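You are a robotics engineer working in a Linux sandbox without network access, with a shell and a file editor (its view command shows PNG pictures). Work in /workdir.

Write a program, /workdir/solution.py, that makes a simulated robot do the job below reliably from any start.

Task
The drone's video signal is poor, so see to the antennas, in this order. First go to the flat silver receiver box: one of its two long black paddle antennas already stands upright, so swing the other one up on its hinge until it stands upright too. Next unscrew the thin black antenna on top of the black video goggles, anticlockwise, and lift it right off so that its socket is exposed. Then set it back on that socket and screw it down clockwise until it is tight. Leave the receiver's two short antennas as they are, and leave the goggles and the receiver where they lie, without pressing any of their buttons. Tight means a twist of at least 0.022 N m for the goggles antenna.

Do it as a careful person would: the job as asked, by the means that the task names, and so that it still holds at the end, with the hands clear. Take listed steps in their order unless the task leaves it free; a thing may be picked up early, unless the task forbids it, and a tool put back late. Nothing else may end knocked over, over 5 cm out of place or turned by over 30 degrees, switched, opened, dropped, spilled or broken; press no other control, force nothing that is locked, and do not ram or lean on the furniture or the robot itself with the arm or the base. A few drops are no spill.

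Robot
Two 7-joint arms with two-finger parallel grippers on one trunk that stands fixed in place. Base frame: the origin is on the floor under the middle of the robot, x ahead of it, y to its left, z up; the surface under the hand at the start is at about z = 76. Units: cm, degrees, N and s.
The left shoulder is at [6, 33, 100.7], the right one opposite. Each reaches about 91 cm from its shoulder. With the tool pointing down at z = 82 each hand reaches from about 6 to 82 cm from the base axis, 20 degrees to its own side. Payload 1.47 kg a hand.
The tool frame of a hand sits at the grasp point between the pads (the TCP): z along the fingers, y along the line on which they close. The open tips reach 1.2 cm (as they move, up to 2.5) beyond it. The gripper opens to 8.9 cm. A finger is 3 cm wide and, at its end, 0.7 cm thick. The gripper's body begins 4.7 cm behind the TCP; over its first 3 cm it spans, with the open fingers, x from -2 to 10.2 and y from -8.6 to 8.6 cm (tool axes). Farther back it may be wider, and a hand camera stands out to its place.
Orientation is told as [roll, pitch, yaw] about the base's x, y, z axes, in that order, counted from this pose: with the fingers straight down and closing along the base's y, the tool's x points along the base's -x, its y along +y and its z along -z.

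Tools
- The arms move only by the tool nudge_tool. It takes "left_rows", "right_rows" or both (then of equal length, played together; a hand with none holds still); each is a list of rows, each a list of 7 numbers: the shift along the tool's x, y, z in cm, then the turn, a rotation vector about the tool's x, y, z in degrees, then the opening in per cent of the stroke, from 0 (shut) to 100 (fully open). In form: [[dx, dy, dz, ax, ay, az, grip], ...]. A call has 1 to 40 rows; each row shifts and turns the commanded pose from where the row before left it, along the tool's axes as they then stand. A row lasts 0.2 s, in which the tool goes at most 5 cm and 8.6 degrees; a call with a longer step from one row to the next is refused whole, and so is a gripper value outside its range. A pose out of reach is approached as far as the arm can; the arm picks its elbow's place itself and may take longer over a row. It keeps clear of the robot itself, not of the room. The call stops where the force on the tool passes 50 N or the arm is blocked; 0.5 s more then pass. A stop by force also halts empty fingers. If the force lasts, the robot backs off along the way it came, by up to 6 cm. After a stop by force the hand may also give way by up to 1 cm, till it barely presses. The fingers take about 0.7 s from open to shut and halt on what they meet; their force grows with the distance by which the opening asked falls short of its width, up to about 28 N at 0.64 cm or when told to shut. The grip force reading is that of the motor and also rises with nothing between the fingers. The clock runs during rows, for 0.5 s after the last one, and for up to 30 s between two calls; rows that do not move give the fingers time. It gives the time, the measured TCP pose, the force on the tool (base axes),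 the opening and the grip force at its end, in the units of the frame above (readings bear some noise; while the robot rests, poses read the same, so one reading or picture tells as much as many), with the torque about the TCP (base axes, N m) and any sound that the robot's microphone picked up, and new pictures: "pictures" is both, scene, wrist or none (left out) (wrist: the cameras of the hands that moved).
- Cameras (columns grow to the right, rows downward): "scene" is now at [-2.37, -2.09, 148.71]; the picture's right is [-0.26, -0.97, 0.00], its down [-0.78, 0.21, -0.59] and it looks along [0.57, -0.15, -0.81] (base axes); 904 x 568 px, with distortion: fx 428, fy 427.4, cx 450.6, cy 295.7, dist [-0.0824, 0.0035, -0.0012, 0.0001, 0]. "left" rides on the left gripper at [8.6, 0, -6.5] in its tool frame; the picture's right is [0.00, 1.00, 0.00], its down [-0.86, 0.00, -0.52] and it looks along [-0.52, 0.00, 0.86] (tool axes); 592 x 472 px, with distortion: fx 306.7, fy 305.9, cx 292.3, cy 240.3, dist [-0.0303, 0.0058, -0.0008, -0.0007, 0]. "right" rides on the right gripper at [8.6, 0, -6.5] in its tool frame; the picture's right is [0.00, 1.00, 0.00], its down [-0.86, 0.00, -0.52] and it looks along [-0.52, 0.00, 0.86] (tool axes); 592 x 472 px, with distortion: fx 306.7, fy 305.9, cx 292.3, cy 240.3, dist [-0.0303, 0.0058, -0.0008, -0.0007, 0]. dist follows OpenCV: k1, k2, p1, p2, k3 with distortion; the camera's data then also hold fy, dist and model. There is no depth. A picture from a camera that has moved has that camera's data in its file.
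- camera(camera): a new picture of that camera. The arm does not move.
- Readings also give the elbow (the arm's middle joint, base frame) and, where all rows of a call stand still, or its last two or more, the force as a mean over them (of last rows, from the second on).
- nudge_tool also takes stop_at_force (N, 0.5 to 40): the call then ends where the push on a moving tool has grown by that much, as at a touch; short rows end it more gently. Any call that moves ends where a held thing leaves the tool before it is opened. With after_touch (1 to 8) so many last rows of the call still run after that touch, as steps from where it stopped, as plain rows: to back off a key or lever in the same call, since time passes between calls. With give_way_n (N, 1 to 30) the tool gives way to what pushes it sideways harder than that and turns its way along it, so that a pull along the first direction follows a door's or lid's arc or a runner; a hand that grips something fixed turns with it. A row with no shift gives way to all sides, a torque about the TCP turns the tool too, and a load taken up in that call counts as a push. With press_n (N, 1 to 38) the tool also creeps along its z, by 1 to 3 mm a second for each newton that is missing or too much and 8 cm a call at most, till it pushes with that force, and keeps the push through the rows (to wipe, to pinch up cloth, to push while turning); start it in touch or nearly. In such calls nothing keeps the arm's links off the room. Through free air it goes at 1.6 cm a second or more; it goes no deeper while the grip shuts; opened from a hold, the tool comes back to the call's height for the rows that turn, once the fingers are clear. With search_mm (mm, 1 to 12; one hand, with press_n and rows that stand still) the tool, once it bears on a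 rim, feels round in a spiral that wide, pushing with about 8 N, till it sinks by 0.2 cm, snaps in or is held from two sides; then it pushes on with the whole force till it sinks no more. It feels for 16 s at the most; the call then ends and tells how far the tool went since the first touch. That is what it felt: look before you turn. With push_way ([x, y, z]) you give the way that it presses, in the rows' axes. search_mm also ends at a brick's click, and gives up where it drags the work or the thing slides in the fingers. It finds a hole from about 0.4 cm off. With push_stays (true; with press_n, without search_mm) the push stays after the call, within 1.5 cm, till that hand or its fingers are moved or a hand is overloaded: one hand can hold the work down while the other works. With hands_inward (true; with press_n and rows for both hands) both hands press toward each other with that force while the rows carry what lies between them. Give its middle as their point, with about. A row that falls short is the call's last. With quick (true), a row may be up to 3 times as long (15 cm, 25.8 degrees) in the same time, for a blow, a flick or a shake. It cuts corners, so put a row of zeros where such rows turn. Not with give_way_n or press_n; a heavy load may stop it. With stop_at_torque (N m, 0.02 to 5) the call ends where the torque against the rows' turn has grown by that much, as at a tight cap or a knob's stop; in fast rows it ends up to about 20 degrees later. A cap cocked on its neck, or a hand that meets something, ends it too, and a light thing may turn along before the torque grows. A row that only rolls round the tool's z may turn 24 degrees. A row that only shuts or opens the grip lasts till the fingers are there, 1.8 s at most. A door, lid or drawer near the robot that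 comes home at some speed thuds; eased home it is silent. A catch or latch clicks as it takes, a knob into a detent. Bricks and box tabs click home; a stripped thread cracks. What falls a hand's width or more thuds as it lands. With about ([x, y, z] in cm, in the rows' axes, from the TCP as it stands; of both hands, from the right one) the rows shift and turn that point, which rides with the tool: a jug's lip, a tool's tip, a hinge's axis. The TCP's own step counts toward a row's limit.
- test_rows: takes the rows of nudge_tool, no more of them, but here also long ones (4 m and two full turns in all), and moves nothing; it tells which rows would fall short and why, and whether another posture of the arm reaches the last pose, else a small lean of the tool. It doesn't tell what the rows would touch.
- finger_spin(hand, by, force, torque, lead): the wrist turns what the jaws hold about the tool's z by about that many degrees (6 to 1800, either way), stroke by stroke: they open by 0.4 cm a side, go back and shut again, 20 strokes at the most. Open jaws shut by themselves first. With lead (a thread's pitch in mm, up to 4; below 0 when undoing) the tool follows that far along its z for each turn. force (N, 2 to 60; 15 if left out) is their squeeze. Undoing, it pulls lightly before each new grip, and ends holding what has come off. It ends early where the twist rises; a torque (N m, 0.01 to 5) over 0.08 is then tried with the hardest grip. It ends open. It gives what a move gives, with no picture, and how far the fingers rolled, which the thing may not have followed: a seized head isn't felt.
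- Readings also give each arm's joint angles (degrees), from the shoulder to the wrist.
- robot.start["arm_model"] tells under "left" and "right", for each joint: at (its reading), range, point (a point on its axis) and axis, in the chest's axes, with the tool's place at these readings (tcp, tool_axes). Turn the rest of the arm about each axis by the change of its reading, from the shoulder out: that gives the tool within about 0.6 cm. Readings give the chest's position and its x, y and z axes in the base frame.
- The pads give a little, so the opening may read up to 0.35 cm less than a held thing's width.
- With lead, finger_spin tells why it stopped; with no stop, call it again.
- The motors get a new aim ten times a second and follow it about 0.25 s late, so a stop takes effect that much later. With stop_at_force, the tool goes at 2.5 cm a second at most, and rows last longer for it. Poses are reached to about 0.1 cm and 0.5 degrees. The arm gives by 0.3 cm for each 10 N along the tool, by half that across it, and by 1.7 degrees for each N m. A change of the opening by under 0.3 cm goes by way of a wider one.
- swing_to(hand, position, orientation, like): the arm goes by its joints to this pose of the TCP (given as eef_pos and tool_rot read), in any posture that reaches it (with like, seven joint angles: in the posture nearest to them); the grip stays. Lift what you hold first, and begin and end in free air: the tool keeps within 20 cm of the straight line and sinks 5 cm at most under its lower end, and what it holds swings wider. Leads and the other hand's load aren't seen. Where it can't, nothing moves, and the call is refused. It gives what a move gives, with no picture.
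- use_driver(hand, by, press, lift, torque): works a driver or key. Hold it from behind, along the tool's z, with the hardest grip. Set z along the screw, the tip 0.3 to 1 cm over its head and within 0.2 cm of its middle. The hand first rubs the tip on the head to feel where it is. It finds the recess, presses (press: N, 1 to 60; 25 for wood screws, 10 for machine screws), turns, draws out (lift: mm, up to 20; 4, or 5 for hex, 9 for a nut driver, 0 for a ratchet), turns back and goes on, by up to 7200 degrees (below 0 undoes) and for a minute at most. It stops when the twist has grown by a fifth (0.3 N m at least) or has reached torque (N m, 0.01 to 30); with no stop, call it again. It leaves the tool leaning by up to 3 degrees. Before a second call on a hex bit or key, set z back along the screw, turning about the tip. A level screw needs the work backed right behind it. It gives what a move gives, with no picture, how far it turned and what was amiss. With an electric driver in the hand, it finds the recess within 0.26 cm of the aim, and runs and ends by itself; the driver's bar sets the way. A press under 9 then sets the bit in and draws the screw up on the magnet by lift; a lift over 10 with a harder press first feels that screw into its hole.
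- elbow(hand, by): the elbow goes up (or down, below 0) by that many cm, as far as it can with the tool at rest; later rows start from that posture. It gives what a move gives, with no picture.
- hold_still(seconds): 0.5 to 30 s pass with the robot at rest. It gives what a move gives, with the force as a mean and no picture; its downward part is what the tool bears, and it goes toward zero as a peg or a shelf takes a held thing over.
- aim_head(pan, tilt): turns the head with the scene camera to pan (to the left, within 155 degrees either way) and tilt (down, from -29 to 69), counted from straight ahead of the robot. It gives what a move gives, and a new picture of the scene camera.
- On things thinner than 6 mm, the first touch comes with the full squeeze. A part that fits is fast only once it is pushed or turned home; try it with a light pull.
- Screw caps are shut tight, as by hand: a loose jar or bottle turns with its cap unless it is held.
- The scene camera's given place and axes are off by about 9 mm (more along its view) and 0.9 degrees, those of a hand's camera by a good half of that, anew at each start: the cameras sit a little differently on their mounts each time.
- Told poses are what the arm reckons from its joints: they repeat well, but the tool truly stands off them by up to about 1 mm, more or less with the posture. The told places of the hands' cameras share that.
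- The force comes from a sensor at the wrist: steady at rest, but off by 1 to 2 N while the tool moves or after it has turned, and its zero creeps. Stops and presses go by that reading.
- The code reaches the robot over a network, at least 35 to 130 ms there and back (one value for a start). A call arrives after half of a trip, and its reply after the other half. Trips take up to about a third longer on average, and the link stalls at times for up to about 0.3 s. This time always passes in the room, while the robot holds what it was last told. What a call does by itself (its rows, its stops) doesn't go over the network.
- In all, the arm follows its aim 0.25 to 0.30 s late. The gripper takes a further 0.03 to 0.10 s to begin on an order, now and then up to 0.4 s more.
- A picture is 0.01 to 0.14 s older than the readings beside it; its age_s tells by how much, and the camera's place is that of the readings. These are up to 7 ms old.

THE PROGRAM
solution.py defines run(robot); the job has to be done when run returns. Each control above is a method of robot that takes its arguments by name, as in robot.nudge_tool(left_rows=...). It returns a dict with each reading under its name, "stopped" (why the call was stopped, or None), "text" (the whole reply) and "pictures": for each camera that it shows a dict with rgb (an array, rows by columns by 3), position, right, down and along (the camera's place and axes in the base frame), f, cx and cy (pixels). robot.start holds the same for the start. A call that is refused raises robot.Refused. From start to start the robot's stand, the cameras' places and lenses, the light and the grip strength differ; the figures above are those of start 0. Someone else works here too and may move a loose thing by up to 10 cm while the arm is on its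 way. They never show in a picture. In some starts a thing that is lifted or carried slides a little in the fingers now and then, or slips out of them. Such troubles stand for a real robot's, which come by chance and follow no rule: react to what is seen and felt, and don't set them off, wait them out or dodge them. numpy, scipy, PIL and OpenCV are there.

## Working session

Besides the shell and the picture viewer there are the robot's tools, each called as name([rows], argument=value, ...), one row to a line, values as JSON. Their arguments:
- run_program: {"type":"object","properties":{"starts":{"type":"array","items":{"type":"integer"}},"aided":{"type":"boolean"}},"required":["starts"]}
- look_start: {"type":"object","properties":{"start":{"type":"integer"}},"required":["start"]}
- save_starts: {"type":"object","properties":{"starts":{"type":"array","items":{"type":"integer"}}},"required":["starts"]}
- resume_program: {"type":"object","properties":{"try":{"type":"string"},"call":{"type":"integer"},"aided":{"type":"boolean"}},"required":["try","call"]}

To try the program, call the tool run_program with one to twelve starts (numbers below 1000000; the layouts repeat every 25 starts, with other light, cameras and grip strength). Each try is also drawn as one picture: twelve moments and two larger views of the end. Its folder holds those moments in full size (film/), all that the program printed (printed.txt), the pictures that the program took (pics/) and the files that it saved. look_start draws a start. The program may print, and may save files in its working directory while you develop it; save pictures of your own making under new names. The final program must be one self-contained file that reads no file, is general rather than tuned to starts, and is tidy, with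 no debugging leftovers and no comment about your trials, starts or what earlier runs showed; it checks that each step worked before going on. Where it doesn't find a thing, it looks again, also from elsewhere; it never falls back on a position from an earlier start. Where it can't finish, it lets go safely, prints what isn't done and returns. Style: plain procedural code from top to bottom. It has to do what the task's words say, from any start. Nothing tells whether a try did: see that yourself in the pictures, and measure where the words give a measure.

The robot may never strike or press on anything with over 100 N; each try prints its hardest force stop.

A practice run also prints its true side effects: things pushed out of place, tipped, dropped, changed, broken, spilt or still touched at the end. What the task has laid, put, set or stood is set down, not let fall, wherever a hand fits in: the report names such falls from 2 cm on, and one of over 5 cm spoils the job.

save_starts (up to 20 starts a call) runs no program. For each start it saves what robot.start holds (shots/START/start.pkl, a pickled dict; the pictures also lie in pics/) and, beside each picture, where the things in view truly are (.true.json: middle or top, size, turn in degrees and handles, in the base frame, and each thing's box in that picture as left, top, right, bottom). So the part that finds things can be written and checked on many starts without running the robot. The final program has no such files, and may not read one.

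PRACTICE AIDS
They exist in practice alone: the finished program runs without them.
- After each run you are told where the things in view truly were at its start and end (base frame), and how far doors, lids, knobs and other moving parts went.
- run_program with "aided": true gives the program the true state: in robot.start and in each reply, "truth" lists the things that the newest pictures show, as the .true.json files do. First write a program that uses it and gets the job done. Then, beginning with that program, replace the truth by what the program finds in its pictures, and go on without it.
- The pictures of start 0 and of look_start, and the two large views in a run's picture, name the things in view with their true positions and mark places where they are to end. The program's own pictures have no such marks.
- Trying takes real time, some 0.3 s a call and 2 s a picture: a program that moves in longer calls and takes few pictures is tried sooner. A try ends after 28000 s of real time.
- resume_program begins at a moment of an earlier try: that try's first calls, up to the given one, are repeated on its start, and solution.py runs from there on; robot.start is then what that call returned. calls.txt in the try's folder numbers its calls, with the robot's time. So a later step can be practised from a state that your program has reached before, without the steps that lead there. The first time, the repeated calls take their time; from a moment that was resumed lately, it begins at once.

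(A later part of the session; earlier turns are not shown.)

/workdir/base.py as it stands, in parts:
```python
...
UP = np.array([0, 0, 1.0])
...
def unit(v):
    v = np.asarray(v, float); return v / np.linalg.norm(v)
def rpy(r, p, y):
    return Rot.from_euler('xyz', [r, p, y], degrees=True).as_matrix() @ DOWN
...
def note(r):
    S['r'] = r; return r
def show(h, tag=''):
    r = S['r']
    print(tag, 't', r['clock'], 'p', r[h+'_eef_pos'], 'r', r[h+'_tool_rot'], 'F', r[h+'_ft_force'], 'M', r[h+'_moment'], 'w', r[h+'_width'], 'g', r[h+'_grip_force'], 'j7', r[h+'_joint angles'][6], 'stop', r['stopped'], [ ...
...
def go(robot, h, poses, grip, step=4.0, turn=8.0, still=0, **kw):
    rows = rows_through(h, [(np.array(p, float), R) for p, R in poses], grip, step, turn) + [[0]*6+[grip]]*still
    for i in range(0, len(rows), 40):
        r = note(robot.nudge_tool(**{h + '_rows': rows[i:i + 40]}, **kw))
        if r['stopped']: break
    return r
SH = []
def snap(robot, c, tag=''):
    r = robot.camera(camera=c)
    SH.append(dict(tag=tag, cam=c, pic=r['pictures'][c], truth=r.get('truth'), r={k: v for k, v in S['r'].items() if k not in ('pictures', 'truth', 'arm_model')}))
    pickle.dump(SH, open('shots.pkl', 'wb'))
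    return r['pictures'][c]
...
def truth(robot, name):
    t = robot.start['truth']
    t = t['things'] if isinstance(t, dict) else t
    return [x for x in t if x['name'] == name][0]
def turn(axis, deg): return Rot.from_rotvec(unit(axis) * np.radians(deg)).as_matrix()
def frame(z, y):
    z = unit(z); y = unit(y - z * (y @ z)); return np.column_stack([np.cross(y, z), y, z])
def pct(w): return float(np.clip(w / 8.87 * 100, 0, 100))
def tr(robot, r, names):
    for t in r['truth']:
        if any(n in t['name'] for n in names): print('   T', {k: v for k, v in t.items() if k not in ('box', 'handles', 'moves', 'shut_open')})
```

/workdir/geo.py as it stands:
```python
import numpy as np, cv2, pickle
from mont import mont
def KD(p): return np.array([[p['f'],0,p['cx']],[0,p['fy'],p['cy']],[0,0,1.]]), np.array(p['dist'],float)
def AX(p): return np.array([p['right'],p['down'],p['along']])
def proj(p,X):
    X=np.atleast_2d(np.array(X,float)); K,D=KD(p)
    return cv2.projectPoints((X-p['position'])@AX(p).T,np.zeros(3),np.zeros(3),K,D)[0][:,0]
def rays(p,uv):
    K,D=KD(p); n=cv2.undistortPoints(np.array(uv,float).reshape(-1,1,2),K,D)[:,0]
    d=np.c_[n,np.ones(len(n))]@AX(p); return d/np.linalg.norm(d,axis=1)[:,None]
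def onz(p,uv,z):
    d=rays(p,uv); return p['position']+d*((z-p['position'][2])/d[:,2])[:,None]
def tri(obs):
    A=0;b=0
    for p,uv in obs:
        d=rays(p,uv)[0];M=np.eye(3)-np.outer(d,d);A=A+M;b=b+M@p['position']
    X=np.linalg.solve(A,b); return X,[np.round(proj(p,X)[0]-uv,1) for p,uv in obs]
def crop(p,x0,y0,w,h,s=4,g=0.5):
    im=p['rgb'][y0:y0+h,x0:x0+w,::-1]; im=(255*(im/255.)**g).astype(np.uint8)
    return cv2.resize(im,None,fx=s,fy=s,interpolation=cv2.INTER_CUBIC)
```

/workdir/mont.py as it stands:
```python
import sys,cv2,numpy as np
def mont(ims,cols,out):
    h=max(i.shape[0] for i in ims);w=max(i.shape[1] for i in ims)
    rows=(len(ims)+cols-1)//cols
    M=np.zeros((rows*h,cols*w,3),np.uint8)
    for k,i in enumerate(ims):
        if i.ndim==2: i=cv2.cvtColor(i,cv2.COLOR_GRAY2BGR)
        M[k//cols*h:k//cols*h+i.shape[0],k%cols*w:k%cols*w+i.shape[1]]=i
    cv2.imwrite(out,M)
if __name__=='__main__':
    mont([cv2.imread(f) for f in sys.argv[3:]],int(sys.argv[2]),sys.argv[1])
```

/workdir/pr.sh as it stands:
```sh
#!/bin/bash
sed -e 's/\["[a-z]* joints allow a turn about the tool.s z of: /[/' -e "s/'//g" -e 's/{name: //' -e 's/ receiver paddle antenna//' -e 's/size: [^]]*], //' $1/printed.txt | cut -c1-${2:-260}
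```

View /workdir/v/a.png

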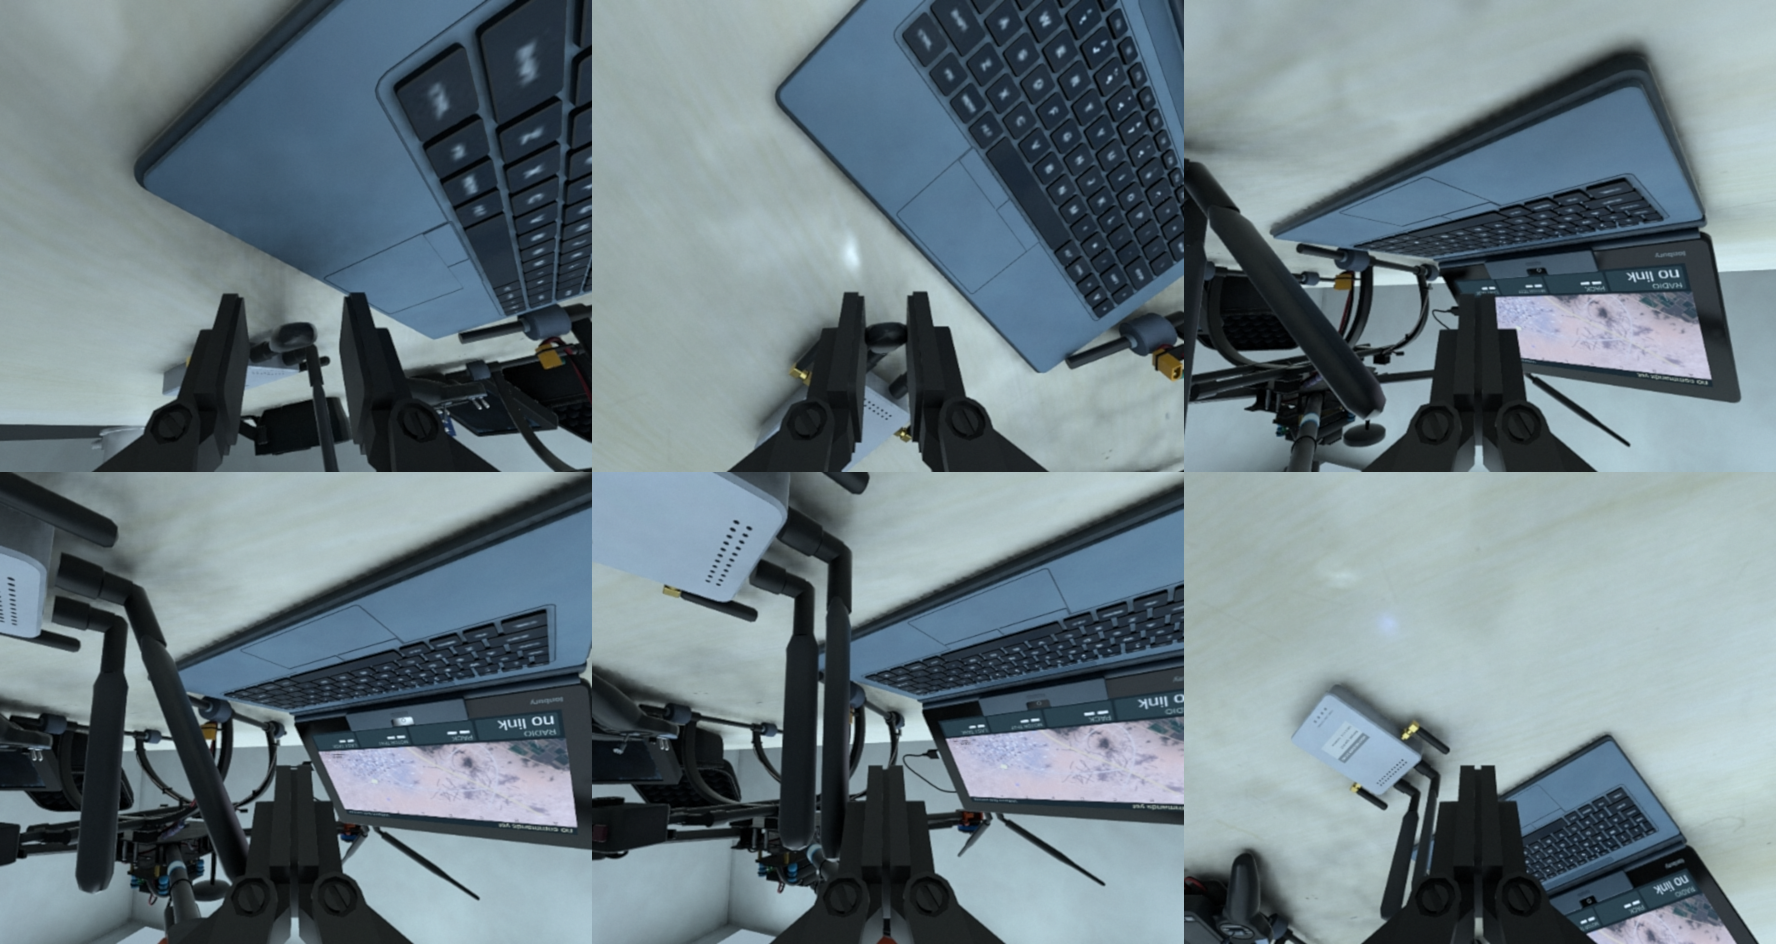

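```bash
cd /workdir; cat > e3.py <<'E'
def run(robot):
    note(robot.start)
    t = truth(robot, 'first receiver paddle antenna')
    pv = np.array(t['pivot']); a = unit(t['axis']); dh = np.cross(UP, a)
    A = np.array(truth(robot, 'goggles antenna')['centre']) + [-0.5, -0.2, 0]
    go(robot, 'right', [([42, -27, 106], rpy(0, 0, 0))], 100)
    h = 'left'
    N = ['paddle', 'video receiver']
    def hook(ang, gap=0):
        face = np.interp(ang, [14, 90], [50, 90]); lean = np.interp(ang, [25, 70], [0, 30])
        R = turn(a, face - 90) @ frame(-UP + a * np.tan(np.radians(lean)), dh)
        tip = pv + turn(a, ang) @ dh * 13.15
        return tip + R[:, 1] * (1.2 + gap) - R[:, 2] * 1.1, R
    p, R = hook(13.7)
    go(robot, h, [([50, 40, 104], rpy(0, 0, -20)), (p + dh * 3 + UP * 6, R)], 0, still=2); show(h); snap(robot, h)
    go(robot, h, [(p + dh * 2 - UP * .3, R), (p + dh * .5 - UP * .3, R)], 0, step=1, stop_at_force=4); show(h); snap(robot, h); snap(robot, 'scene')
    for a0, a1 in ((14, 32), (32, 62), (62, 86), (86, 92)):
        go(robot, h, [hook(k) for k in np.arange(a0, a1 + 1, 3)], 0, step=1, still=3); show(h)
        snap(robot, h); tr(robot, SH[-1], N)
    p, R = hook(90, 2)
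    go(robot, h, [(p, R), (p - a * 12 + UP * 4, rpy(0, 0, -20))], 0, still=3); show(h)
    snap(robot, h); tr(robot, SH[-1], N)
    go(robot, h, [([42, 35, 104], rpy(0, 0, -20))], 0); show(h)
    h = 'right'
    N = ['goggles antenna', 'video goggles']
    def at(z, yaw): return np.array([A[0], A[1], z]), rpy(0, 0, yaw)
    go(robot, h, [([50, -27, 104], rpy(0, 0, -80)), at(98, -159)], pct(3), still=2); show(h)
    go(robot, h, [at(87.9, -159)], pct(3), step=1, stop_at_force=4); show(h); snap(robot, h); tr(robot, SH[-1], N)
    for k in range(2):
        go(robot, h, [], pct(0.5), still=4); show(h, 'shut')
        if k == 0: snap(robot, h); tr(robot, SH[-1], N)
        for y in ((-149, -139, -109, -69, -24, 21) if k == 0 else (-69, 21)):
            go(robot, h, [at(87.9, y)], pct(0.5), still=3); show(h)
        snap(robot, h); tr(robot, SH[-1], N)
        go(robot, h, [], pct(4.5), still=3); show(h, 'open')
        go(robot, h, [at(87.9, -69), at(87.9, -159)], pct(4.5), still=3); show(h, 'back')
        snap(robot, h); tr(robot, SH[-1], N)
E
cat base.py e3.py > solution.py
```

```text
(no output)
```

run_program(starts=[0], aided=true)

```text
start 0: the program ran to its end; ended at 70 s after 39 calls; force stops 0; side effects: none; picture: runs/004_start0/film.png
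truly, at the start (base frame, cm): first receiver paddle antenna middle [68.6, 26.1, 78.7], turned to 13.7 degrees (shut 14.0, open 90.0); video goggles middle [53.1, -32.3, 80.3], turned -79.0 degrees; goggles antenna middle [59.1, -26.6, 88.5], turned -79.0 degrees; front right motor middle [73.7, -27.3, 97.0], turned to -0.0 degrees (shut 0.0, open 360.0); goggles power button middle [59.1, -28.8, 84.2], slid to -0.0 (shut 0.0, open 0.1); goggles search button middle [58.4, -25.5, 84.3], slid to -0.0 (shut 0.0, open 0.1); goggles channel up button middle [59.4, -30.0, 84.2], slid to -0.0 (shut 0.0, open 0.1); goggles band up button middle [59.7, -31.1, 84.2], slid to -0.0 (shut 0.0, open 0.1); goggles menu button middle [59.9, -32.2, 84.2], slid to -0.0 (shut 0.0, open 0.1); goggles band down button middle [60.3, -34.2, 84.2], slid to -0.0 (shut 0.0, open 0.1); goggles channel down button middle [60.6, -35.7, 84.2], slid to -0.0 (shut 0.0, open 0.1); transmitter power button middle [73.2, -23.3, 81.7], slid to -0.0 (shut 0.0, open 0.1); transmitter bind button middle [73.6, -22.0, 81.7], slid to -0.0 (shut 0.0, open 0.1); pitch stick middle [76.7, -28.7, 83.0], turned to 0.0 degrees (shut 0.0, open 25.0); transmitter beeper button middle [74.0, -20.7, 81.7], slid to -0.0 (shut 0.0, open 0.1); transmitter calibrate button middle [74.4, -19.3, 81.7], slid to -0.0 (shut 0.0, open 0.1)
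truly, at the end (base frame, cm): first receiver paddle antenna middle [68.6, 26.1, 78.7], turned to 13.7 degrees (shut 14.0, open 90.0); video goggles middle [53.1, -32.3, 80.3], turned -78.0 degrees; goggles antenna middle [59.1, -26.8, 88.5], turned -106.0 degrees; goggles search button middle [58.3, -25.4, 84.3], slid to -0.0 (shut 0.0, open 0.1); goggles power button middle [59.1, -28.8, 84.2], slid to -0.0 (shut 0.0, open 0.1); goggles band up button middle [59.7, -31.0, 84.2], slid to -0.0 (shut 0.0, open 0.1); goggles menu button middle [59.9, -32.2, 84.2], slid to -0.0 (shut 0.0, open 0.1); goggles band down button middle [60.3, -34.1, 84.2], slid to -0.0 (shut 0.0, open 0.1); goggles channel down button middle [60.6, -35.6, 84.2], slid to -0.0 (shut 0.0, open 0.1); transmitter bind button middle [73.6, -22.0, 81.7], slid to -0.0 (shut 0.0, open 0.1); front right motor middle [73.7, -27.3, 97.0], turned to -0.0 degrees (shut 0.0, open 360.0); transmitter beeper button middle [74.0, -20.7, 81.7], slid to -0.0 (shut 0.0, open 0.1); transmitter calibrate button middle [74.4, -19.3, 81.7], slid to -0.0 (shut 0.0, open 0.1); goggles top strap middle [42.6, -34.0, 80.2], its own corners [[44.9, -34.7, 84.3], [44.7, -32.3, 84.3], [39.7, -33.6, 76.3], [40.2, -35.9, 76.3]], 60% lying open; radio transmitter middle [76.0, -22.1, 78.6], turned -107.0 degrees; first goggles side strap middle [39.6, -26.2, 77.7], its own corners [[45.0, -25.2, 79.5], [43.8, -25.3, 81.6], [35.7, -31.9, 76.3], [38.1, -31.9, 76.3]], 59% lying open
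truly, parts that move: first receiver paddle antenna turns from 14 (shut) to 90 (open) degrees: 13.7 at the start, 13.7 to 13.7 on the way, 13.7 at the end; front right motor turns from 0 (shut) to 360 (open) degrees: -0 at the start, -0 to -0 on the way, -0 at the end; goggles power button slides from 0 (shut) to 1 (open) mm: -0 at the start, -0 to -0 on the way, -0 at the end; goggles search button slides from 0 (shut) to 1 (open) mm: -0 at the start, -0 to -0 on the way, -0 at the end; goggles channel up button slides from 0 (shut) to 1 (open) mm: -0 at the start, -0 to -0 on the way, -0 at the end; goggles band up button slides from 0 (shut) to 1 (open) mm: -0 at the start, -0 to -0 on the way, -0 at the end; goggles menu button slides from 0 (shut) to 1 (open) mm: -0 at the start, -0 to -0 on the way, -0 at the end; goggles band down button slides from 0 (shut) to 1 (open) mm: -0 at the start, -0 to -0 on the way, -0 at the end
re': [57.9, -26.7, 88.5], 'size': [1.2, 2.3, 7.9], 'yaw': 78.0, 'tilt': 0, 'foot_top_z': [84.6, 92.4]}
open t 48.9 p [58.54, -26.67, 87.92] r [-0.7, 0.2, 1.8] F [2.3, -1.7, -0.6] M [0.35, 0.31, -0.15] w 4.52 g 0.0 j7 -175.4 stop None ["right joints allow a turn about the tool's z of: [360.0, 0.0]"]
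back t 54.4 p [58.61, -26.84, 87.87] r [-0.1, 0.2, -159.0] F [0.0, -0.1, -0.1] M [0.02, 0.01, 0.0] w 4.52 g 0.0 j7 -32.4 stop None ["right joints allow a turn about the tool's z of: [230.0, -150.0]"]
   T {'name': 'video goggles', 'centre': [53.1, -32.3, 80.3], 'size': [18.4, 18.2, 9.0], 'yaw': -78.0, 'tilt': 0, 'foot_top_z': [75.8, 84.8]}
   T {'name': 'goggles antenna', 'centre': [57.9, -26.7, 88.5], 'size': [1.2, 2.3, 7.9], 'yaw': 78.0, 'tilt': 0, 'foot_top_z': [84.6, 92.4]}
shut t 56.3 p [58.62, -26.83, 87.87] r [0.2, 0.3, -159.0] F [0.1, 0.4, -0.3] M [-0.05, -0.01, -0.01] w 1.12 g 21.6 j7 -32.2 stop None ["right joints allow a turn about the tool's z of: [230.0, -150.0]"]
 t 60.0 p [58.62, -26.79, 87.89] r [0.0, 0.1, -68.9] F [1.0, -0.8, -0.2] M [0.14, 0.09, -0.07] w 1.09 g 22.4 j7 -116.2 stop None ["right joints allow a turn about the tool's z of: [320.0, -60.0]"]
 t 62.6 p [58.59, -26.68, 87.9] r [-0.3, 0.3, 1.7] F [1.6, -2.2, -0.4] M [0.46, 0.22, -0.14] w 1.09 g 22.2 j7 -175.7 stop None ['right hand out of reach, approached as far as the arm can: row 10 (row 10: joint 3, 7 at its end (1 is at the shoulder); short by 0.1 cm and 4.0 degrees)', "right joints allow a turn about the tool's z of: [360.0, 0.0]"]
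   T {'name': 'video goggles', 'centre': [53.1, -32.3, 80.3], 'size': [18.4, 18.2, 9.0], 'yaw': -78.0, 'tilt': 0, 'foot_top_z': [75.8, 84.8]}
   T {'name': 'goggles antenna', 'centre': [59.1, -26.8, 88.5], 'size': [1.2, 2.3, 7.9], 'yaw': -107.0, 'tilt': 0, 'foot_top_z': [84.6, 92.5]}
open t 64.4 p [58.59, -26.68, 87.9] r [-0.3, 0.2, 1.7] F [2.3, -1.8, -0.7] M [0.37, 0.31, -0.14] w 4.49 g 0.0 j7 -175.7 stop None ["right joints allow a turn about the tool's z of: [360.0, 0.0]"]
back t 69.9 p [58.63, -26.78, 87.93] r [0.1, 0.0, -159.0] F [0.1, -0.1, -0.2] M [0.02, 0.02, -0.01] w 4.49 g 0.0 j7 -31.9 stop None ["right joints allow a turn about the tool's z of: [230.0, -150.0]"]
   T {'name': 'video goggles', 'centre': [53.1, -32.3, 80.3], 'size': [18.4, 18.2, 9.0], 'yaw': -78.0, 'tilt': 0, 'foot_top_z': [75.8, 84.8]}
   T {'name': 'goggles antenna', 'centre': [59.1, -26.8, 88.5], 'size': [1.2, 2.3, 7.9], 'yaw': -106.0, 'tilt': 0, 'foot_top_z': [84.6, 92.5]}
```

```bash
cd /workdir; ./pr.sh runs/004_start0 200| grep -v "T second\|T video rec" | head -36; python3 -c "
from geo import *
S=pickle.load(open('runs/004_start0/shots.pkl','rb'))
mont([S[i]['pic']['rgb'][...,::-1] for i in (0,1,3)]+[crop(S[i]['pic'],148,236,296,236,2) for i in (8,9,11)],3,'v/a.png')
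"
```

```text
 t 5.7 p [70.18, 36.88, 87.99] r [-35.9, 0.0, -20.2] F [1.0, -0.4, -1.1] M [-0.04, 0.15, -0.09] w 0.0 g 22.7 j7 150.7 stop None [left hand out of reach, approached as far as the arm can: row 15 (row 1
 t 7.0 p [70.19, 36.7, 87.06] r [-36.5, 0.0, -20.2] F [0.0, 0.1, -0.5] M [-0.05, 0.01, 0.01] w 0.0 g 23.3 j7 151.4 stop None [left hand out of reach, approached as far as the arm can: row 2 (row 2: th
 t 9.1 p [70.71, 34.73, 82.85] r [-38.4, 0.0, -20.4] F [-0.2, 0.0, -0.6] M [-0.06, 0.0, 0.02] w 0.0 g 22.4 j7 150.5 stop None [left hand out of reach, approached as far as the arm can: row 6 (row 6: t
   T first, centre: [68.6, 26.1, 78.7], axis: [0.94, -0.35, 0.0], pivot: [66.3, 20.1, 77.1], now: 13.7}
 t 13.3 p [68.63, 27.38, 89.42] r [-16.3, -23.8, -13.5] F [-0.1, -0.1, 0.9] M [0.07, 0.03, 0.0] w 0.0 g 22.7 j7 141.2 stop None [[360.0, -40.0]"]
   T first, centre: [68.6, 26.1, 78.7], axis: [0.94, -0.35, 0.0], pivot: [66.3, 20.1, 77.1], now: 13.7}
 t 16.5 p [66.47, 22.29, 91.13] r [-2.5, -29.9, -19.3] F [-0.3, 0.0, 1.1] M [0.05, 0.03, 0.02] w 0.0 g 22.4 j7 153.2 stop None [[360.0, -30.0]"]
   T first, centre: [68.6, 26.1, 78.7], axis: [0.94, -0.35, 0.0], pivot: [66.3, 20.1, 77.1], now: 13.7}
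 t 18.5 p [66.1, 21.02, 91.19] r [0.1, -30.0, -20.2] F [-0.2, 0.2, 1.1] M [0.03, 0.05, -0.01] w 0.0 g 23.0 j7 159.8 stop None [[360.0, -50.0]"]
   T first, centre: [68.6, 26.1, 78.7], axis: [0.94, -0.35, 0.0], pivot: [66.3, 20.1, 77.1], now: 13.7}
 t 20.8 p [55.63, 27.51, 95.12] r [0.2, -0.3, -20.1] F [-0.3, 0.9, 0.7] M [-0.12, -0.06, 0.0] w 0.0 g 23.4 j7 166.2 stop None [[340.0, -10.0]"]
   T first, centre: [68.6, 26.1, 78.7], axis: [0.94, -0.35, 0.0], pivot: [66.3, 20.1, 77.1], now: 13.7}
 t 23.4 p [42.15, 34.99, 104.03] r [-0.2, 0.3, -20.1] F [-0.1, 0.4, 0.2] M [-0.05, -0.02, 0.0] w 0.0 g 22.5 j7 158.5 stop None [[360.0, -20.0]"]
 t 28.7 p [58.57, -26.75, 98.03] r [0.2, 0.0, -158.7] F [-2.3, 1.6, 0.6] M [-0.33, -0.31, 0.13] w 2.96 g 0.1 j7 -26.0 stop None [[230.0, -150.0]"]
 t 33.4 p [58.52, -26.76, 87.91] r [-0.2, 0.1, -159.2] F [-0.2, -0.1, 0.0] M [0.02, -0.03, 0.0] w 2.96 g 0.1 j7 -31.4 stop None [[230.0, -150.0]"]
   T video goggles, centre: [53.1, -32.3, 80.3], yaw: -79.0, tilt: 0, foot_top_z: [75.8, 84.8]}
   T goggles antenna, centre: [59.1, -26.6, 88.5], yaw: -79.0, tilt: 0, foot_top_z: [84.5, 92.4]}
shut t 35.4 p [58.51, -26.78, 87.89] r [-0.2, 0.2, -159.2] F [0.3, 0.0, 0.0] M [0.01, 0.0, 0.01] w 1.12 g 16.9 j7 -31.5 stop None [[230.0, -150.0]"]
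   T video goggles, centre: [53.1, -32.3, 80.3], yaw: -79.0, tilt: 0, foot_top_z: [75.8, 84.8]}
   T goggles antenna, centre: [59.1, -26.6, 88.5], yaw: -79.0, tilt: 0, foot_top_z: [84.5, 92.4]}
 t 37.2 p [58.63, -26.8, 87.89] r [-0.2, -0.1, -149.1] F [-0.7, -0.1, 0.2] M [-0.01, 0.04, -0.01] w 1.09 g 17.2 j7 -41.0 stop None [[240.0, -140.0]"]
 t 38.9 p [58.64, -26.8, 87.89] r [-0.1, -0.1, -139.1] F [0.1, -0.2, 0.1] M [0.03, 0.01, -0.01] w 1.09 g 17.7 j7 -50.3 stop None [[250.0, -130.0]"]
 t 40.9 p [58.58, -26.75, 87.91] r [0.2, 0.0, -108.9] F [0.3, 0.4, -0.1] M [0.09, 0.09, -0.02] w 1.09 g 17.3 j7 -78.0 stop None [[280.0, -100.0]"]
 t 43.2 p [58.6, -26.82, 87.92] r [0.3, 0.0, -68.8] F [2.0, 0.8, -0.2] M [0.18, 0.1, -0.06] w 1.09 g 17.5 j7 -115.5 stop None [[320.0, -60.0]"]
 t 45.6 p [58.61, -26.82, 87.92] r [-0.3, 0.1, -24.3] F [1.7, -1.1, -0.2] M [0.31, 0.29, -0.11] w 1.09 g 17.5 j7 -157.6 stop None [[360.0, -20.0]"]
 t 47.1 p [58.54, -26.67, 87.92] r [-0.7, 0.2, 1.8] F [3.4, -1.8, -0.8] M [0.34, 0.28, -0.14] w 1.09 g 17.5 j7 -175.4 stop None [right hand out of reach, approached as far as the arm can: row 4 (row 4
   T video goggles, centre: [53.1, -32.3, 80.3], yaw: -78.0, tilt: 0, foot_top_z: [75.8, 84.8]}
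   T goggles antenna, centre: [57.9, -26.7, 88.5], yaw: 78.0, tilt: 0, foot_top_z: [84.6, 92.4]}
open t 48.9 p [58.54, -26.67, 87.92] r [-0.7, 0.2, 1.8] F [2.3, -1.7, -0.6] M [0.35, 0.31, -0.15] w 4.52 g 0.0 j7 -175.4 stop None [[360.0, 0.0]"]
back t 54.4 p [58.61, -26.84, 87.87] r [-0.1, 0.2, -159.0] F [0.0, -0.1, -0.1] M [0.02, 0.01, 0.0] w 4.52 g 0.0 j7 -32.4 stop None [[230.0, -150.0]"]
   T video goggles, centre: [53.1, -32.3, 80.3], yaw: -78.0, tilt: 0, foot_top_z: [75.8, 84.8]}
   T goggles antenna, centre: [57.9, -26.7, 88.5], yaw: 78.0, tilt: 0, foot_top_z: [84.6, 92.4]}
shut t 56.3 p [58.62, -26.83, 87.87] r [0.2, 0.3, -159.0] F [0.1, 0.4, -0.3] M [-0.05, -0.01, -0.01] w 1.12 g 21.6 j7 -32.2 stop None [[230.0, -150.0]"]
 t 60.0 p [58.62, -26.79, 87.89] r [0.0, 0.1, -68.9] F [1.0, -0.8, -0.2] M [0.14, 0.09, -0.07] w 1.09 g 22.4 j7 -116.2 stop None [[320.0, -60.0]"]
 t 62.6 p [58.59, -26.68, 87.9] r [-0.3, 0.3, 1.7] F [1.6, -2.2, -0.4] M [0.46, 0.22, -0.14] w 1.09 g 22.2 j7 -175.7 stop None [right hand out of reach, approached as far as the arm can: row 10 (row 1
   T video goggles, centre: [53.1, -32.3, 80.3], yaw: -78.0, tilt: 0, foot_top_z: [75.8, 84.8]}
```

View /workdir/v/a.png

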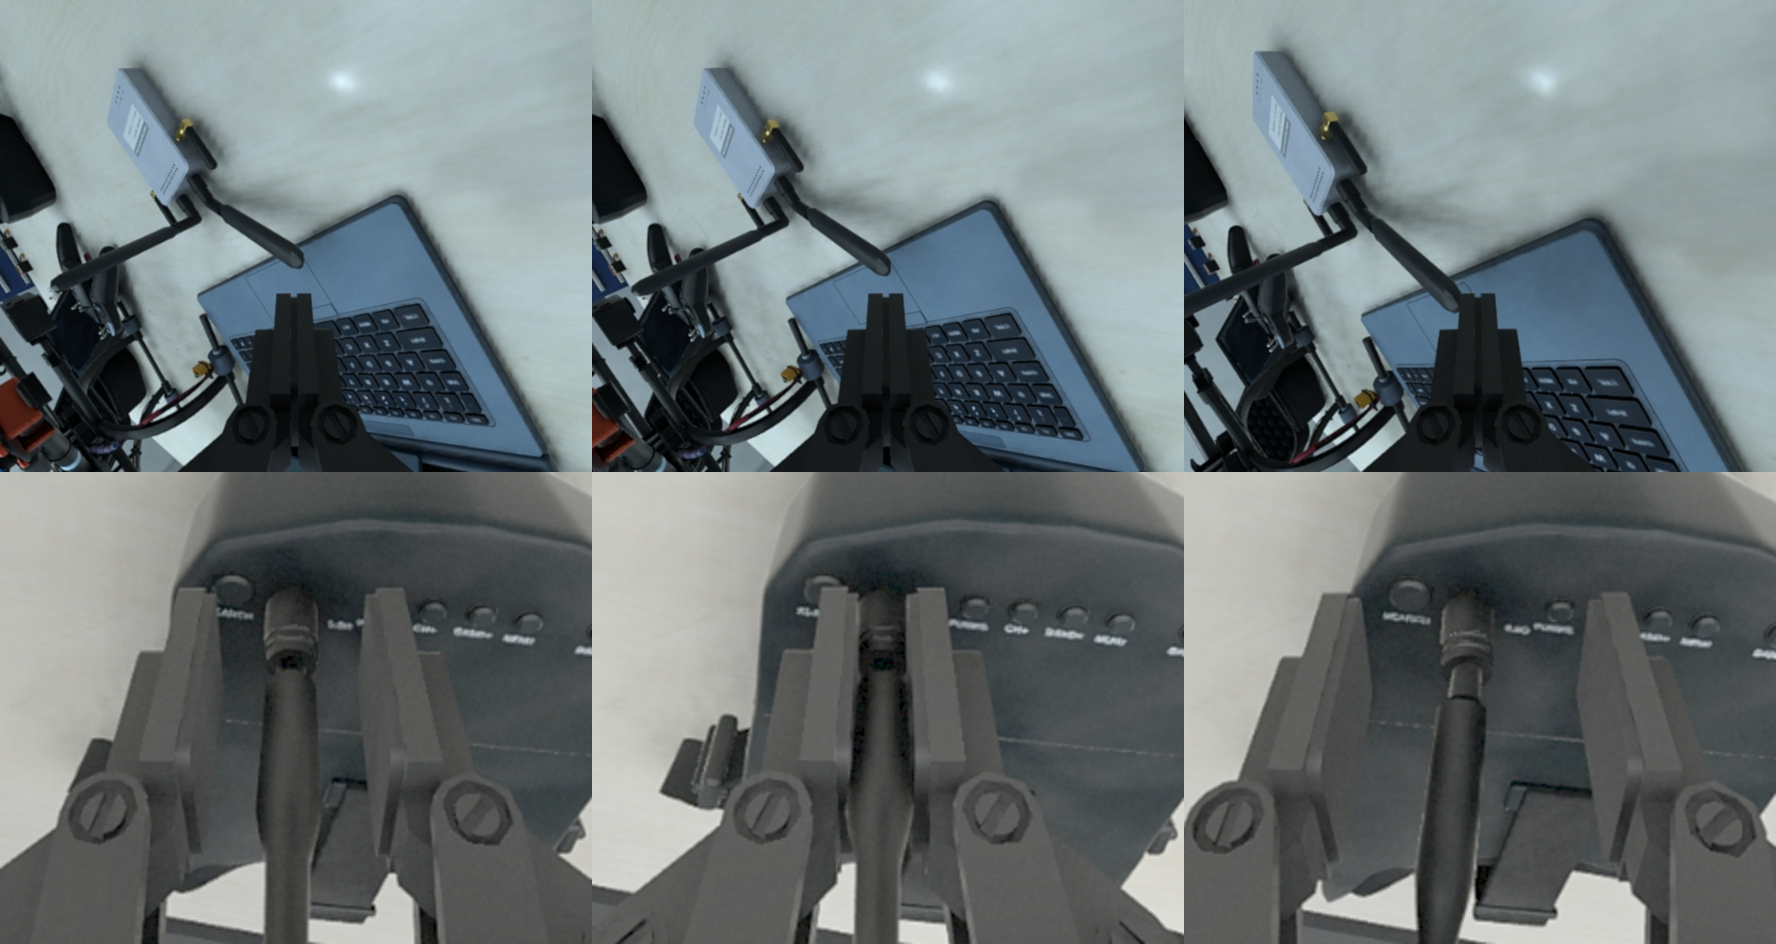

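```bash
cd /workdir; grep -o "left hand out[^\"]*" runs/004_start0/printed.txt; head -12 runs/004_start0/calls.txt | cut -c1-200; ls runs/004_start0/film; python3 -c "
from geo import *
S=pickle.load(open('runs/004_start0/shots.pkl','rb'))
for s in S: print(s['cam'],s['r']['left_joint angles'],s['r']['right_joint angles'])
cv2.imwrite('v/a.png',S[2]['pic']['rgb'][...,::-1])
"
```

```text
left hand out of reach, approached as far as the arm can: row 15 (row 15: the arm is stretched; short by 2.9 cm and 4.0 degrees)', 
left hand out of reach, approached as far as the arm can: row 2 (row 2: the arm is stretched; short by 0.9 cm and 1.0 degrees)', 
left hand out of reach, approached as far as the arm can: row 6 (row 6: the arm is stretched; short by 0.9 cm and 1.0 degrees)', 
1 1.7 s nudge_tool
2 5.7 s nudge_tool
3 5.8 s camera
4 7.0 s nudge_tool
5 7.1 s camera
6 7.2 s camera
7 9.1 s nudge_tool
8 9.2 s camera
9 13.3 s nudge_tool
10 13.4 s camera
11 16.5 s nudge_tool
12 16.6 s camera
00_0s.png
01_6s.png
02_7s.png
03_13s.png
04_18s.png
05_29s.png
06_41s.png
07_47s.png
08_54s.png
09_60s.png
10_70s.png
11_70s.png
left [-18.1, 71.3, 15.3, 23.8, 16.4, 104.5, 150.7] [-106.4, 37.5, 132.9, 122.0, -26.6, 86.0, -144.9]
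left [-17.6, 75.6, 17.5, 17.8, 14.5, 106.5, 151.4] [-106.4, 37.5, 132.9, 122.0, -26.6, 86.0, -144.9]
scene [-17.6, 75.6, 17.5, 17.8, 14.5, 106.5, 151.4] [-106.4, 37.5, 132.9, 122.0, -26.6, 86.0, -144.9]
left [-17.0, 77.7, 18.8, 21.5, 14.6, 101.6, 150.5] [-106.4, 37.5, 132.9, 122.0, -26.6, 86.0, -144.9]
left [-10.7, 24.2, 12.3, 105.2, 29.0, 35.5, 141.2] [-106.4, 37.5, 132.9, 122.0, -26.6, 86.0, -144.9]
left [2.2, 15.9, 7.7, 118.2, 18.2, 17.8, 153.2] [-106.4, 37.5, 132.9, 122.0, -26.6, 86.0, -144.9]
left [7.0, 15.3, 4.3, 119.5, 12.3, 15.8, 159.8] [-106.4, 37.6, 132.9, 122.0, -26.6, 86.0, -144.8]
left [7.0, 6.2, -0.7, 112.2, -0.1, 61.2, 166.2] [-106.4, 37.6, 132.9, 122.0, -26.6, 86.0, -144.8]
right [2.4, -22.6, -4.7, 127.0, -1.8, 76.0, 158.5] [-125.8, -25.9, 126.7, 110.0, 25.2, 56.4, -31.4]
right [2.4, -22.6, -4.7, 127.0, -1.8, 76.0, 158.5] [-125.8, -25.9, 126.7, 110.0, 25.2, 56.4, -31.5]
right [2.4, -22.6, -4.7, 127.0, -1.8, 76.0, 158.5] [-168.4, -16.8, 175.1, 110.6, 0.9, 52.9, -175.4]
right [2.4, -22.6, -4.7, 127.0, -1.8, 76.0, 158.5] [-124.9, -26.8, 125.5, 109.8, 26.2, 56.6, -32.4]
right [2.4, -22.6, -4.6, 127.0, -1.8, 75.9, 158.5] [-168.8, -17.0, 175.4, 110.3, 1.3, 53.1, -175.7]
right [2.4, -22.6, -4.6, 127.0, -1.8, 76.0, 158.4] [-125.2, -26.7, 125.9, 109.6, 25.6, 56.8, -31.9]
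```

View /workdir/runs/004_start0/film.png

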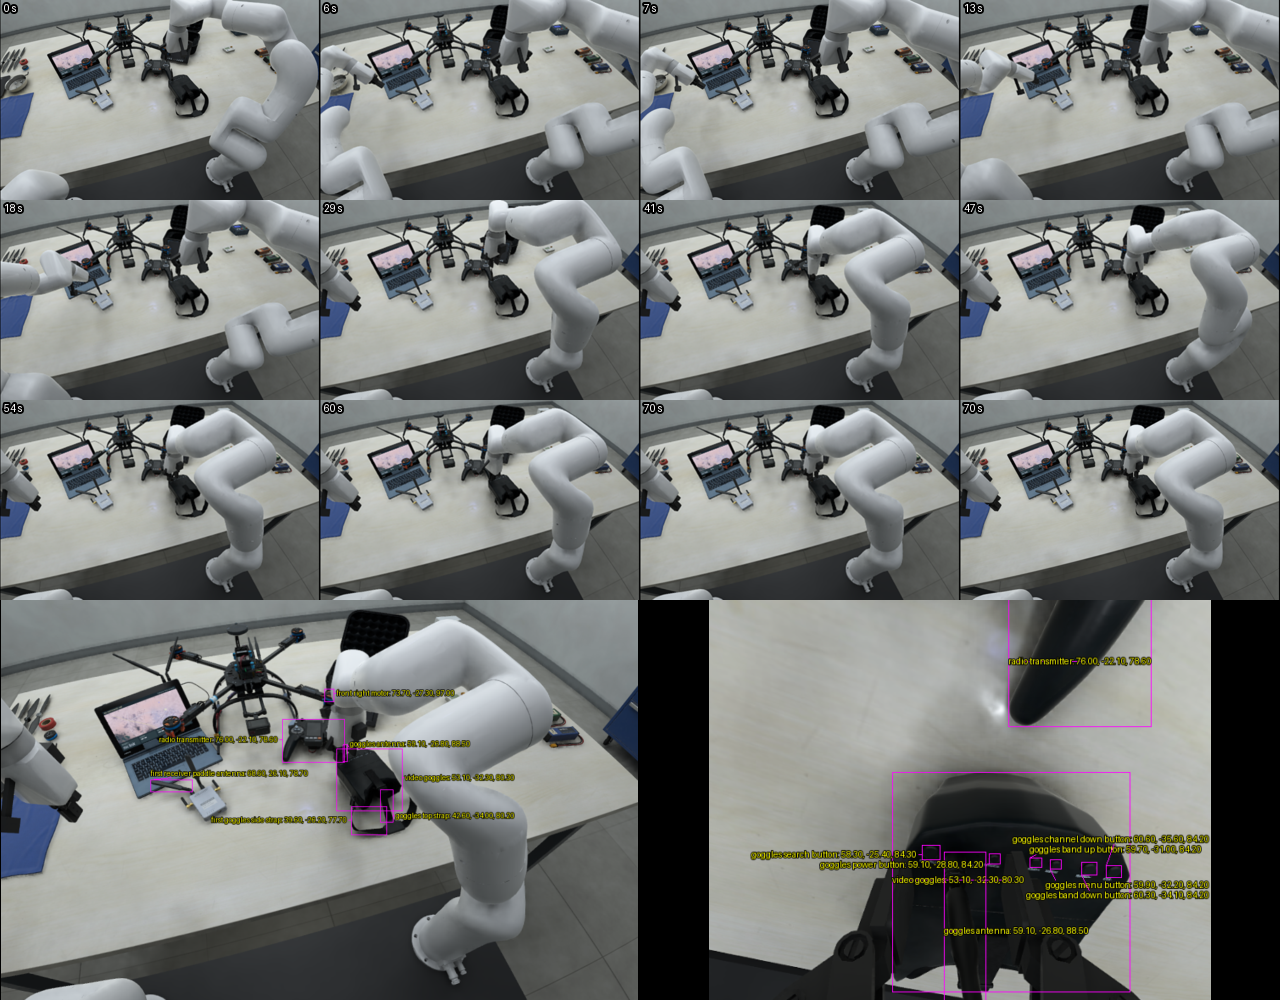

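```bash
cd /workdir; cat > e4.py <<'E'
def run(robot):
    note(robot.start)
    t = truth(robot, 'first receiver paddle antenna')
    pv = np.array(t['pivot']); a = unit(t['axis']); dh = np.cross(UP, a)
    A = np.array(truth(robot, 'goggles antenna')['centre']) + [-0.5, -0.2, 0]
    go(robot, 'right', [([42, -33, 108], rpy(0, 0, -60))], 100)
    note(robot.swing_to(hand='right', position=[42, -33, 108], orientation=[0, 0, -90], like=[0, -20, 0, 120, 0, 75, -90])); print(S['r']['right_joint angles'])
    h = 'left'
    N = ['first receiver paddle', 'video receiver']
    def hook(ang, gap=0):
        face = np.interp(ang, [14, 90], [50, 90]); lean = 30
        R = turn(a, face - 90) @ frame(-UP + a * np.tan(np.radians(lean)), dh)
        tip = pv + turn(a, ang) @ dh * 13.15
        return tip + R[:, 1] * (1.2 + gap) - R[:, 2] * 1.0, R
    p, R = hook(13.7)
    go(robot, h, [([50, 40, 104], rpy(0, 0, -20)), (p + dh * 3 + UP * 6, R)], 0, still=2); show(h); print(S['r']['left_joint angles'])
    go(robot, h, [(p + dh * 2 - UP * .2, R), (p + dh * .5 - UP * .2, R)], 0, step=1, stop_at_force=4); show(h); snap(robot, h); print(S['r']['left_joint angles'])
    for a0, a1 in ((14, 32), (32, 62), (62, 86), (86, 92)):
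        go(robot, h, [hook(k) for k in np.arange(a0, a1 + 1, 3)], 0, step=1, still=3); show(h)
        snap(robot, h); tr(robot, SH[-1], N)
    p, R = hook(90, 2)
    go(robot, h, [(p, R), (p - a * 12 + UP * 4, rpy(0, 0, -20))], 0, still=3); show(h)
    snap(robot, h); tr(robot, SH[-1], N)
    go(robot, h, [([45, 10, 100], rpy(0, 0, -60)), (A + [-8, 17, 4], rpy(0, -35, -60))], 100); show(h)
    h = 'right'
    N = ['goggles antenna', 'video goggles']
    def at(z, yaw): return np.array([A[0], A[1], z]), rpy(0, 0, yaw)
    go(robot, h, [([50, -27, 104], rpy(0, 0, -100)), at(98, -159)], pct(3), still=2); show(h)
    z = 87.9
    go(robot, h, [at(z, -159)], pct(3), step=1, stop_at_force=4); show(h); snap(robot, 'left'); print(S['r']['right_joint angles'])
    y0 = -159
    for k in range(14):
        go(robot, h, [], pct(0.4), still=3)
        z += 0.07 * (-90 - y0) / 360
        go(robot, h, [at(z, (y0 - 90) / 2), at(z, -90)], pct(0.4), turn=15 if 0 else 8, still=4); show(h, 'turned %d' % k); f0 = S['r']['right_ft_force'][2]
        go(robot, h, [at(z + .3, -90)], pct(0.4), still=4); show(h, 'pull'); f1 = S['r']['right_ft_force'][2]
        snap(robot, h); tr(robot, SH[-1], N)
        t = {x['name']: x for x in SH[-1]['truth']}
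        if t['goggles antenna']['foot_top_z'][0] - t['goggles search button']['centre'][2] > 0.65 if 'goggles search button' in t else f1 - f0 > -0.4: break
        go(robot, h, [at(z, -90)], pct(0.4))
        go(robot, h, [], pct(4.5), still=2)
        go(robot, h, [at(z, -180), at(z, -270)], pct(4.5), still=2); y0 = -270
    go(robot, h, [at(z + 3, -90)], pct(0.4), step=.5, still=3); show(h, 'lift')
    snap(robot, h); tr(robot, SH[-1], N); snap(robot, 'left')
E
cat base.py e4.py > solution.py
```

```text
(no output)
```

run_program(starts=[0], aided=true)

```text
start 0: the program ran to its end; ended at 297 s after 120 calls; force stops 0; side effects: goggles antenna is still touched; picture: runs/005_start0/film.png
truly, at the start (base frame, cm): first receiver paddle antenna middle [68.6, 26.1, 78.7], turned to 13.7 degrees (shut 14.0, open 90.0); video goggles middle [53.1, -32.3, 80.3], turned -79.0 degrees; goggles antenna middle [59.1, -26.6, 88.5], turned -79.0 degrees; front right motor middle [73.7, -27.3, 97.0], turned to -0.0 degrees (shut 0.0, open 360.0); goggles power button middle [59.1, -28.8, 84.2], slid to -0.0 (shut 0.0, open 0.1); goggles search button middle [58.4, -25.5, 84.3], slid to -0.0 (shut 0.0, open 0.1); goggles channel up button middle [59.4, -30.0, 84.2], slid to -0.0 (shut 0.0, open 0.1); goggles band up button middle [59.7, -31.1, 84.2], slid to -0.0 (shut 0.0, open 0.1); goggles menu button middle [59.9, -32.2, 84.2], slid to -0.0 (shut 0.0, open 0.1); goggles band down button middle [60.3, -34.2, 84.2], slid to -0.0 (shut 0.0, open 0.1); goggles channel down button middle [60.6, -35.7, 84.2], slid to -0.0 (shut 0.0, open 0.1); transmitter power button middle [73.2, -23.3, 81.7], slid to -0.0 (shut 0.0, open 0.1);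 transmitter bind button middle [73.6, -22.0, 81.7], slid to -0.0 (shut 0.0, open 0.1); pitch stick middle [76.7, -28.7, 83.0], turned to 0.0 degrees (shut 0.0, open 25.0); transmitter beeper button middle [74.0, -20.7, 81.7], slid to -0.0 (shut 0.0, open 0.1); transmitter calibrate button middle [74.4, -19.3, 81.7], slid to -0.0 (shut 0.0, open 0.1)
truly, at the end (base frame, cm): video goggles middle [53.6, -33.1, 80.3], turned -76.0 degrees; goggles antenna middle [58.5, -27.3, 91.3], turned 164.0 degrees; goggles search button middle [58.4, -26.0, 84.3], slid to -0.0 (shut 0.0, open 0.1); goggles power button middle [59.4, -29.4, 84.2], slid to -0.0 (shut 0.0, open 0.1); front right motor middle [73.7, -27.3, 97.0], turned to -0.0 degrees (shut 0.0, open 360.0); transmitter power button middle [73.2, -23.3, 81.7], slid to -0.0 (shut 0.0, open 0.1); transmitter bind button middle [73.6, -22.0, 81.7], slid to -0.0 (shut 0.0, open 0.1); transmitter beeper button middle [74.0, -20.7, 81.7], slid to -0.0 (shut 0.0, open 0.1); transmitter calibrate button middle [74.4, -19.3, 81.7], slid to -0.0 (shut 0.0, open 0.1); pitch stick middle [76.7, -28.7, 83.0], turned to 0.0 degrees (shut 0.0, open 25.0); goggles top strap middle [43.2, -34.8, 80.1], its own corners [[45.5, -36.0, 84.3], [45.2, -33.6, 84.3], [40.5, -33.7, 76.3], [40.8, -36.1, 76.3]], 55% lying open; roll gimbal middle [76.7, -28.6, 81.1], turned to -0.0 degrees (shut 0.0, open 25.0); first goggles side strap middle [40.2, -26.5, 77.7], its own corners [[45.2, -26.5, 79.5], [43.9, -26.6, 81.6], [36.6, -31.8, 76.3], [39.0, -32.0, 76.3]], 65% lying open; radio transmitter middle [76.0, -22.1, 78.6], turned -107.0 degrees; action camera middle [73.1, -4.3, 90.1], turned -90.0 degrees; throttle stick middle [79.2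, -17.0, 82.8], turned to -25.0 degrees (shut -25.0, open 25.0)
truly, parts that move: first receiver paddle antenna turns from 14 (shut) to 90 (open) degrees: 13.7 at the start, 13.7 to 89.7 on the way, 89.7 at the end; front right motor turns from 0 (shut) to 360 (open) degrees: -0 at the start, -0 to -0 on the way, -0 at the end; goggles power button slides from 0 (shut) to 1 (open) mm: -0 at the start, -0 to -0 on the way, -0 at the end; goggles search button slides from 0 (shut) to 1 (open) mm: -0 at the start, -0 to -0 on the way, -0 at the end; goggles channel up button slides from 0 (shut) to 1 (open) mm: -0 at the start, -0 to -0 on the way, -0 at the end; goggles band up button slides from 0 (shut) to 1 (open) mm: -0 at the start, -0 to -0 on the way, -0 at the end; goggles menu button slides from 0 (shut) to 1 (open) mm: -0 at the start, -0 to -0 on the way, -0 at the end; goggles band down button slides from 0 (shut) to 1 (open) mm: -0 at the start, -0 to -0 on the way, -0 at the end
[0.3, -0.6, 0.1] M [0.11, 0.09, -0.04] w 1.09 g 27.5 j7 -80.1 stop None ["right joints allow a turn about the tool's z of: [290.0, -100.0]"]
pull t 246.6 p [58.63, -26.78, 88.57] r [0.2, 0.0, -90.0] F [0.6, -0.7, -0.1] M [0.14, 0.09, -0.04] w 1.09 g 28.2 j7 -80.0 stop None ["right joints allow a turn about the tool's z of: [260.0, -100.0]"]
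   T {'name': 'video goggles', 'centre': [53.5, -33.2, 80.3], 'size': [18.4, 18.2, 9.0], 'yaw': -75.0, 'tilt': 0, 'foot_top_z': [75.8, 84.8]}
   T {'name': 'goggles antenna', 'centre': [58.7, -26.6, 88.9], 'size': [1.2, 2.3, 7.9], 'yaw': -15.0, 'tilt': 2, 'foot_top_z': [84.9, 92.9]}
turned 12 t 262.8 p [58.66, -26.75, 88.35] r [0.0, -0.1, -90.0] F [0.8, -0.5, 0.0] M [0.14, 0.1, -0.04] w 1.09 g 17.7 j7 -79.7 stop None ["right joints allow a turn about the tool's z of: [260.0, -100.0]"]
pull t 264.5 p [58.53, -26.84, 88.53] r [0.0, -0.1, -90.0] F [0.7, -0.8, -0.3] M [0.15, 0.1, -0.04] w 1.09 g 17.0 j7 -79.9 stop None ["right joints allow a turn about the tool's z of: [260.0, -100.0]"]
   T {'name': 'video goggles', 'centre': [53.8, -32.4, 80.3], 'size': [18.4, 18.2, 9.0], 'yaw': -71.0, 'tilt': 0, 'foot_top_z': [75.8, 84.8]}
   T {'name': 'goggles antenna', 'centre': [58.4, -27.2, 88.7], 'size': [1.2, 2.3, 7.9], 'yaw': 164.0, 'tilt': 6, 'foot_top_z': [84.7, 92.7]}
turned 13 t 280.9 p [58.59, -26.84, 88.4] r [-0.1, 0.0, -90.0] F [0.5, -0.7, -0.2] M [0.12, 0.08, -0.04] w 1.09 g 28.1 j7 -80.0 stop None ["right joints allow a turn about the tool's z of: [290.0, -100.0]"]
pull t 282.5 p [58.64, -26.75, 88.62] r [-0.1, 0.0, -90.0] F [0.8, -0.6, -0.1] M [0.12, 0.11, -0.04] w 1.09 g 28.1 j7 -80.0 stop None ["right joints allow a turn about the tool's z of: [260.0, -100.0]"]
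   T {'name': 'video goggles', 'centre': [53.5, -33.2, 80.3], 'size': [18.4, 18.2, 9.0], 'yaw': -75.0, 'tilt': 0, 'foot_top_z': [75.8, 84.8]}
   T {'name': 'goggles antenna', 'centre': [58.7, -26.4, 88.9], 'size': [1.2, 2.3, 7.9], 'yaw': -13.0, 'tilt': 5, 'foot_top_z': [84.8, 92.9]}
lift t 296.7 p [58.57, -26.82, 91.41] r [0.2, -0.4, -90.3] F [0.5, -0.6, -0.4] M [0.12, 0.07, -0.04] w 1.09 g 17.7 j7 -80.2 stop None ["right joints allow a turn about the tool's z of: [260.0, -100.0]"]
   T {'name': 'video goggles', 'centre': [53.6, -33.1, 80.3], 'size': [18.4, 18.2, 9.0], 'yaw': -76.0, 'tilt': 0, 'foot_top_z': [75.8, 84.8]}
   T {'name': 'goggles antenna', 'centre': [58.5, -27.3, 91.3], 'size': [1.2, 2.3, 7.9], 'yaw': 164.0, 'tilt': 7, 'foot_top_z': [87.3, 95.4]}
```

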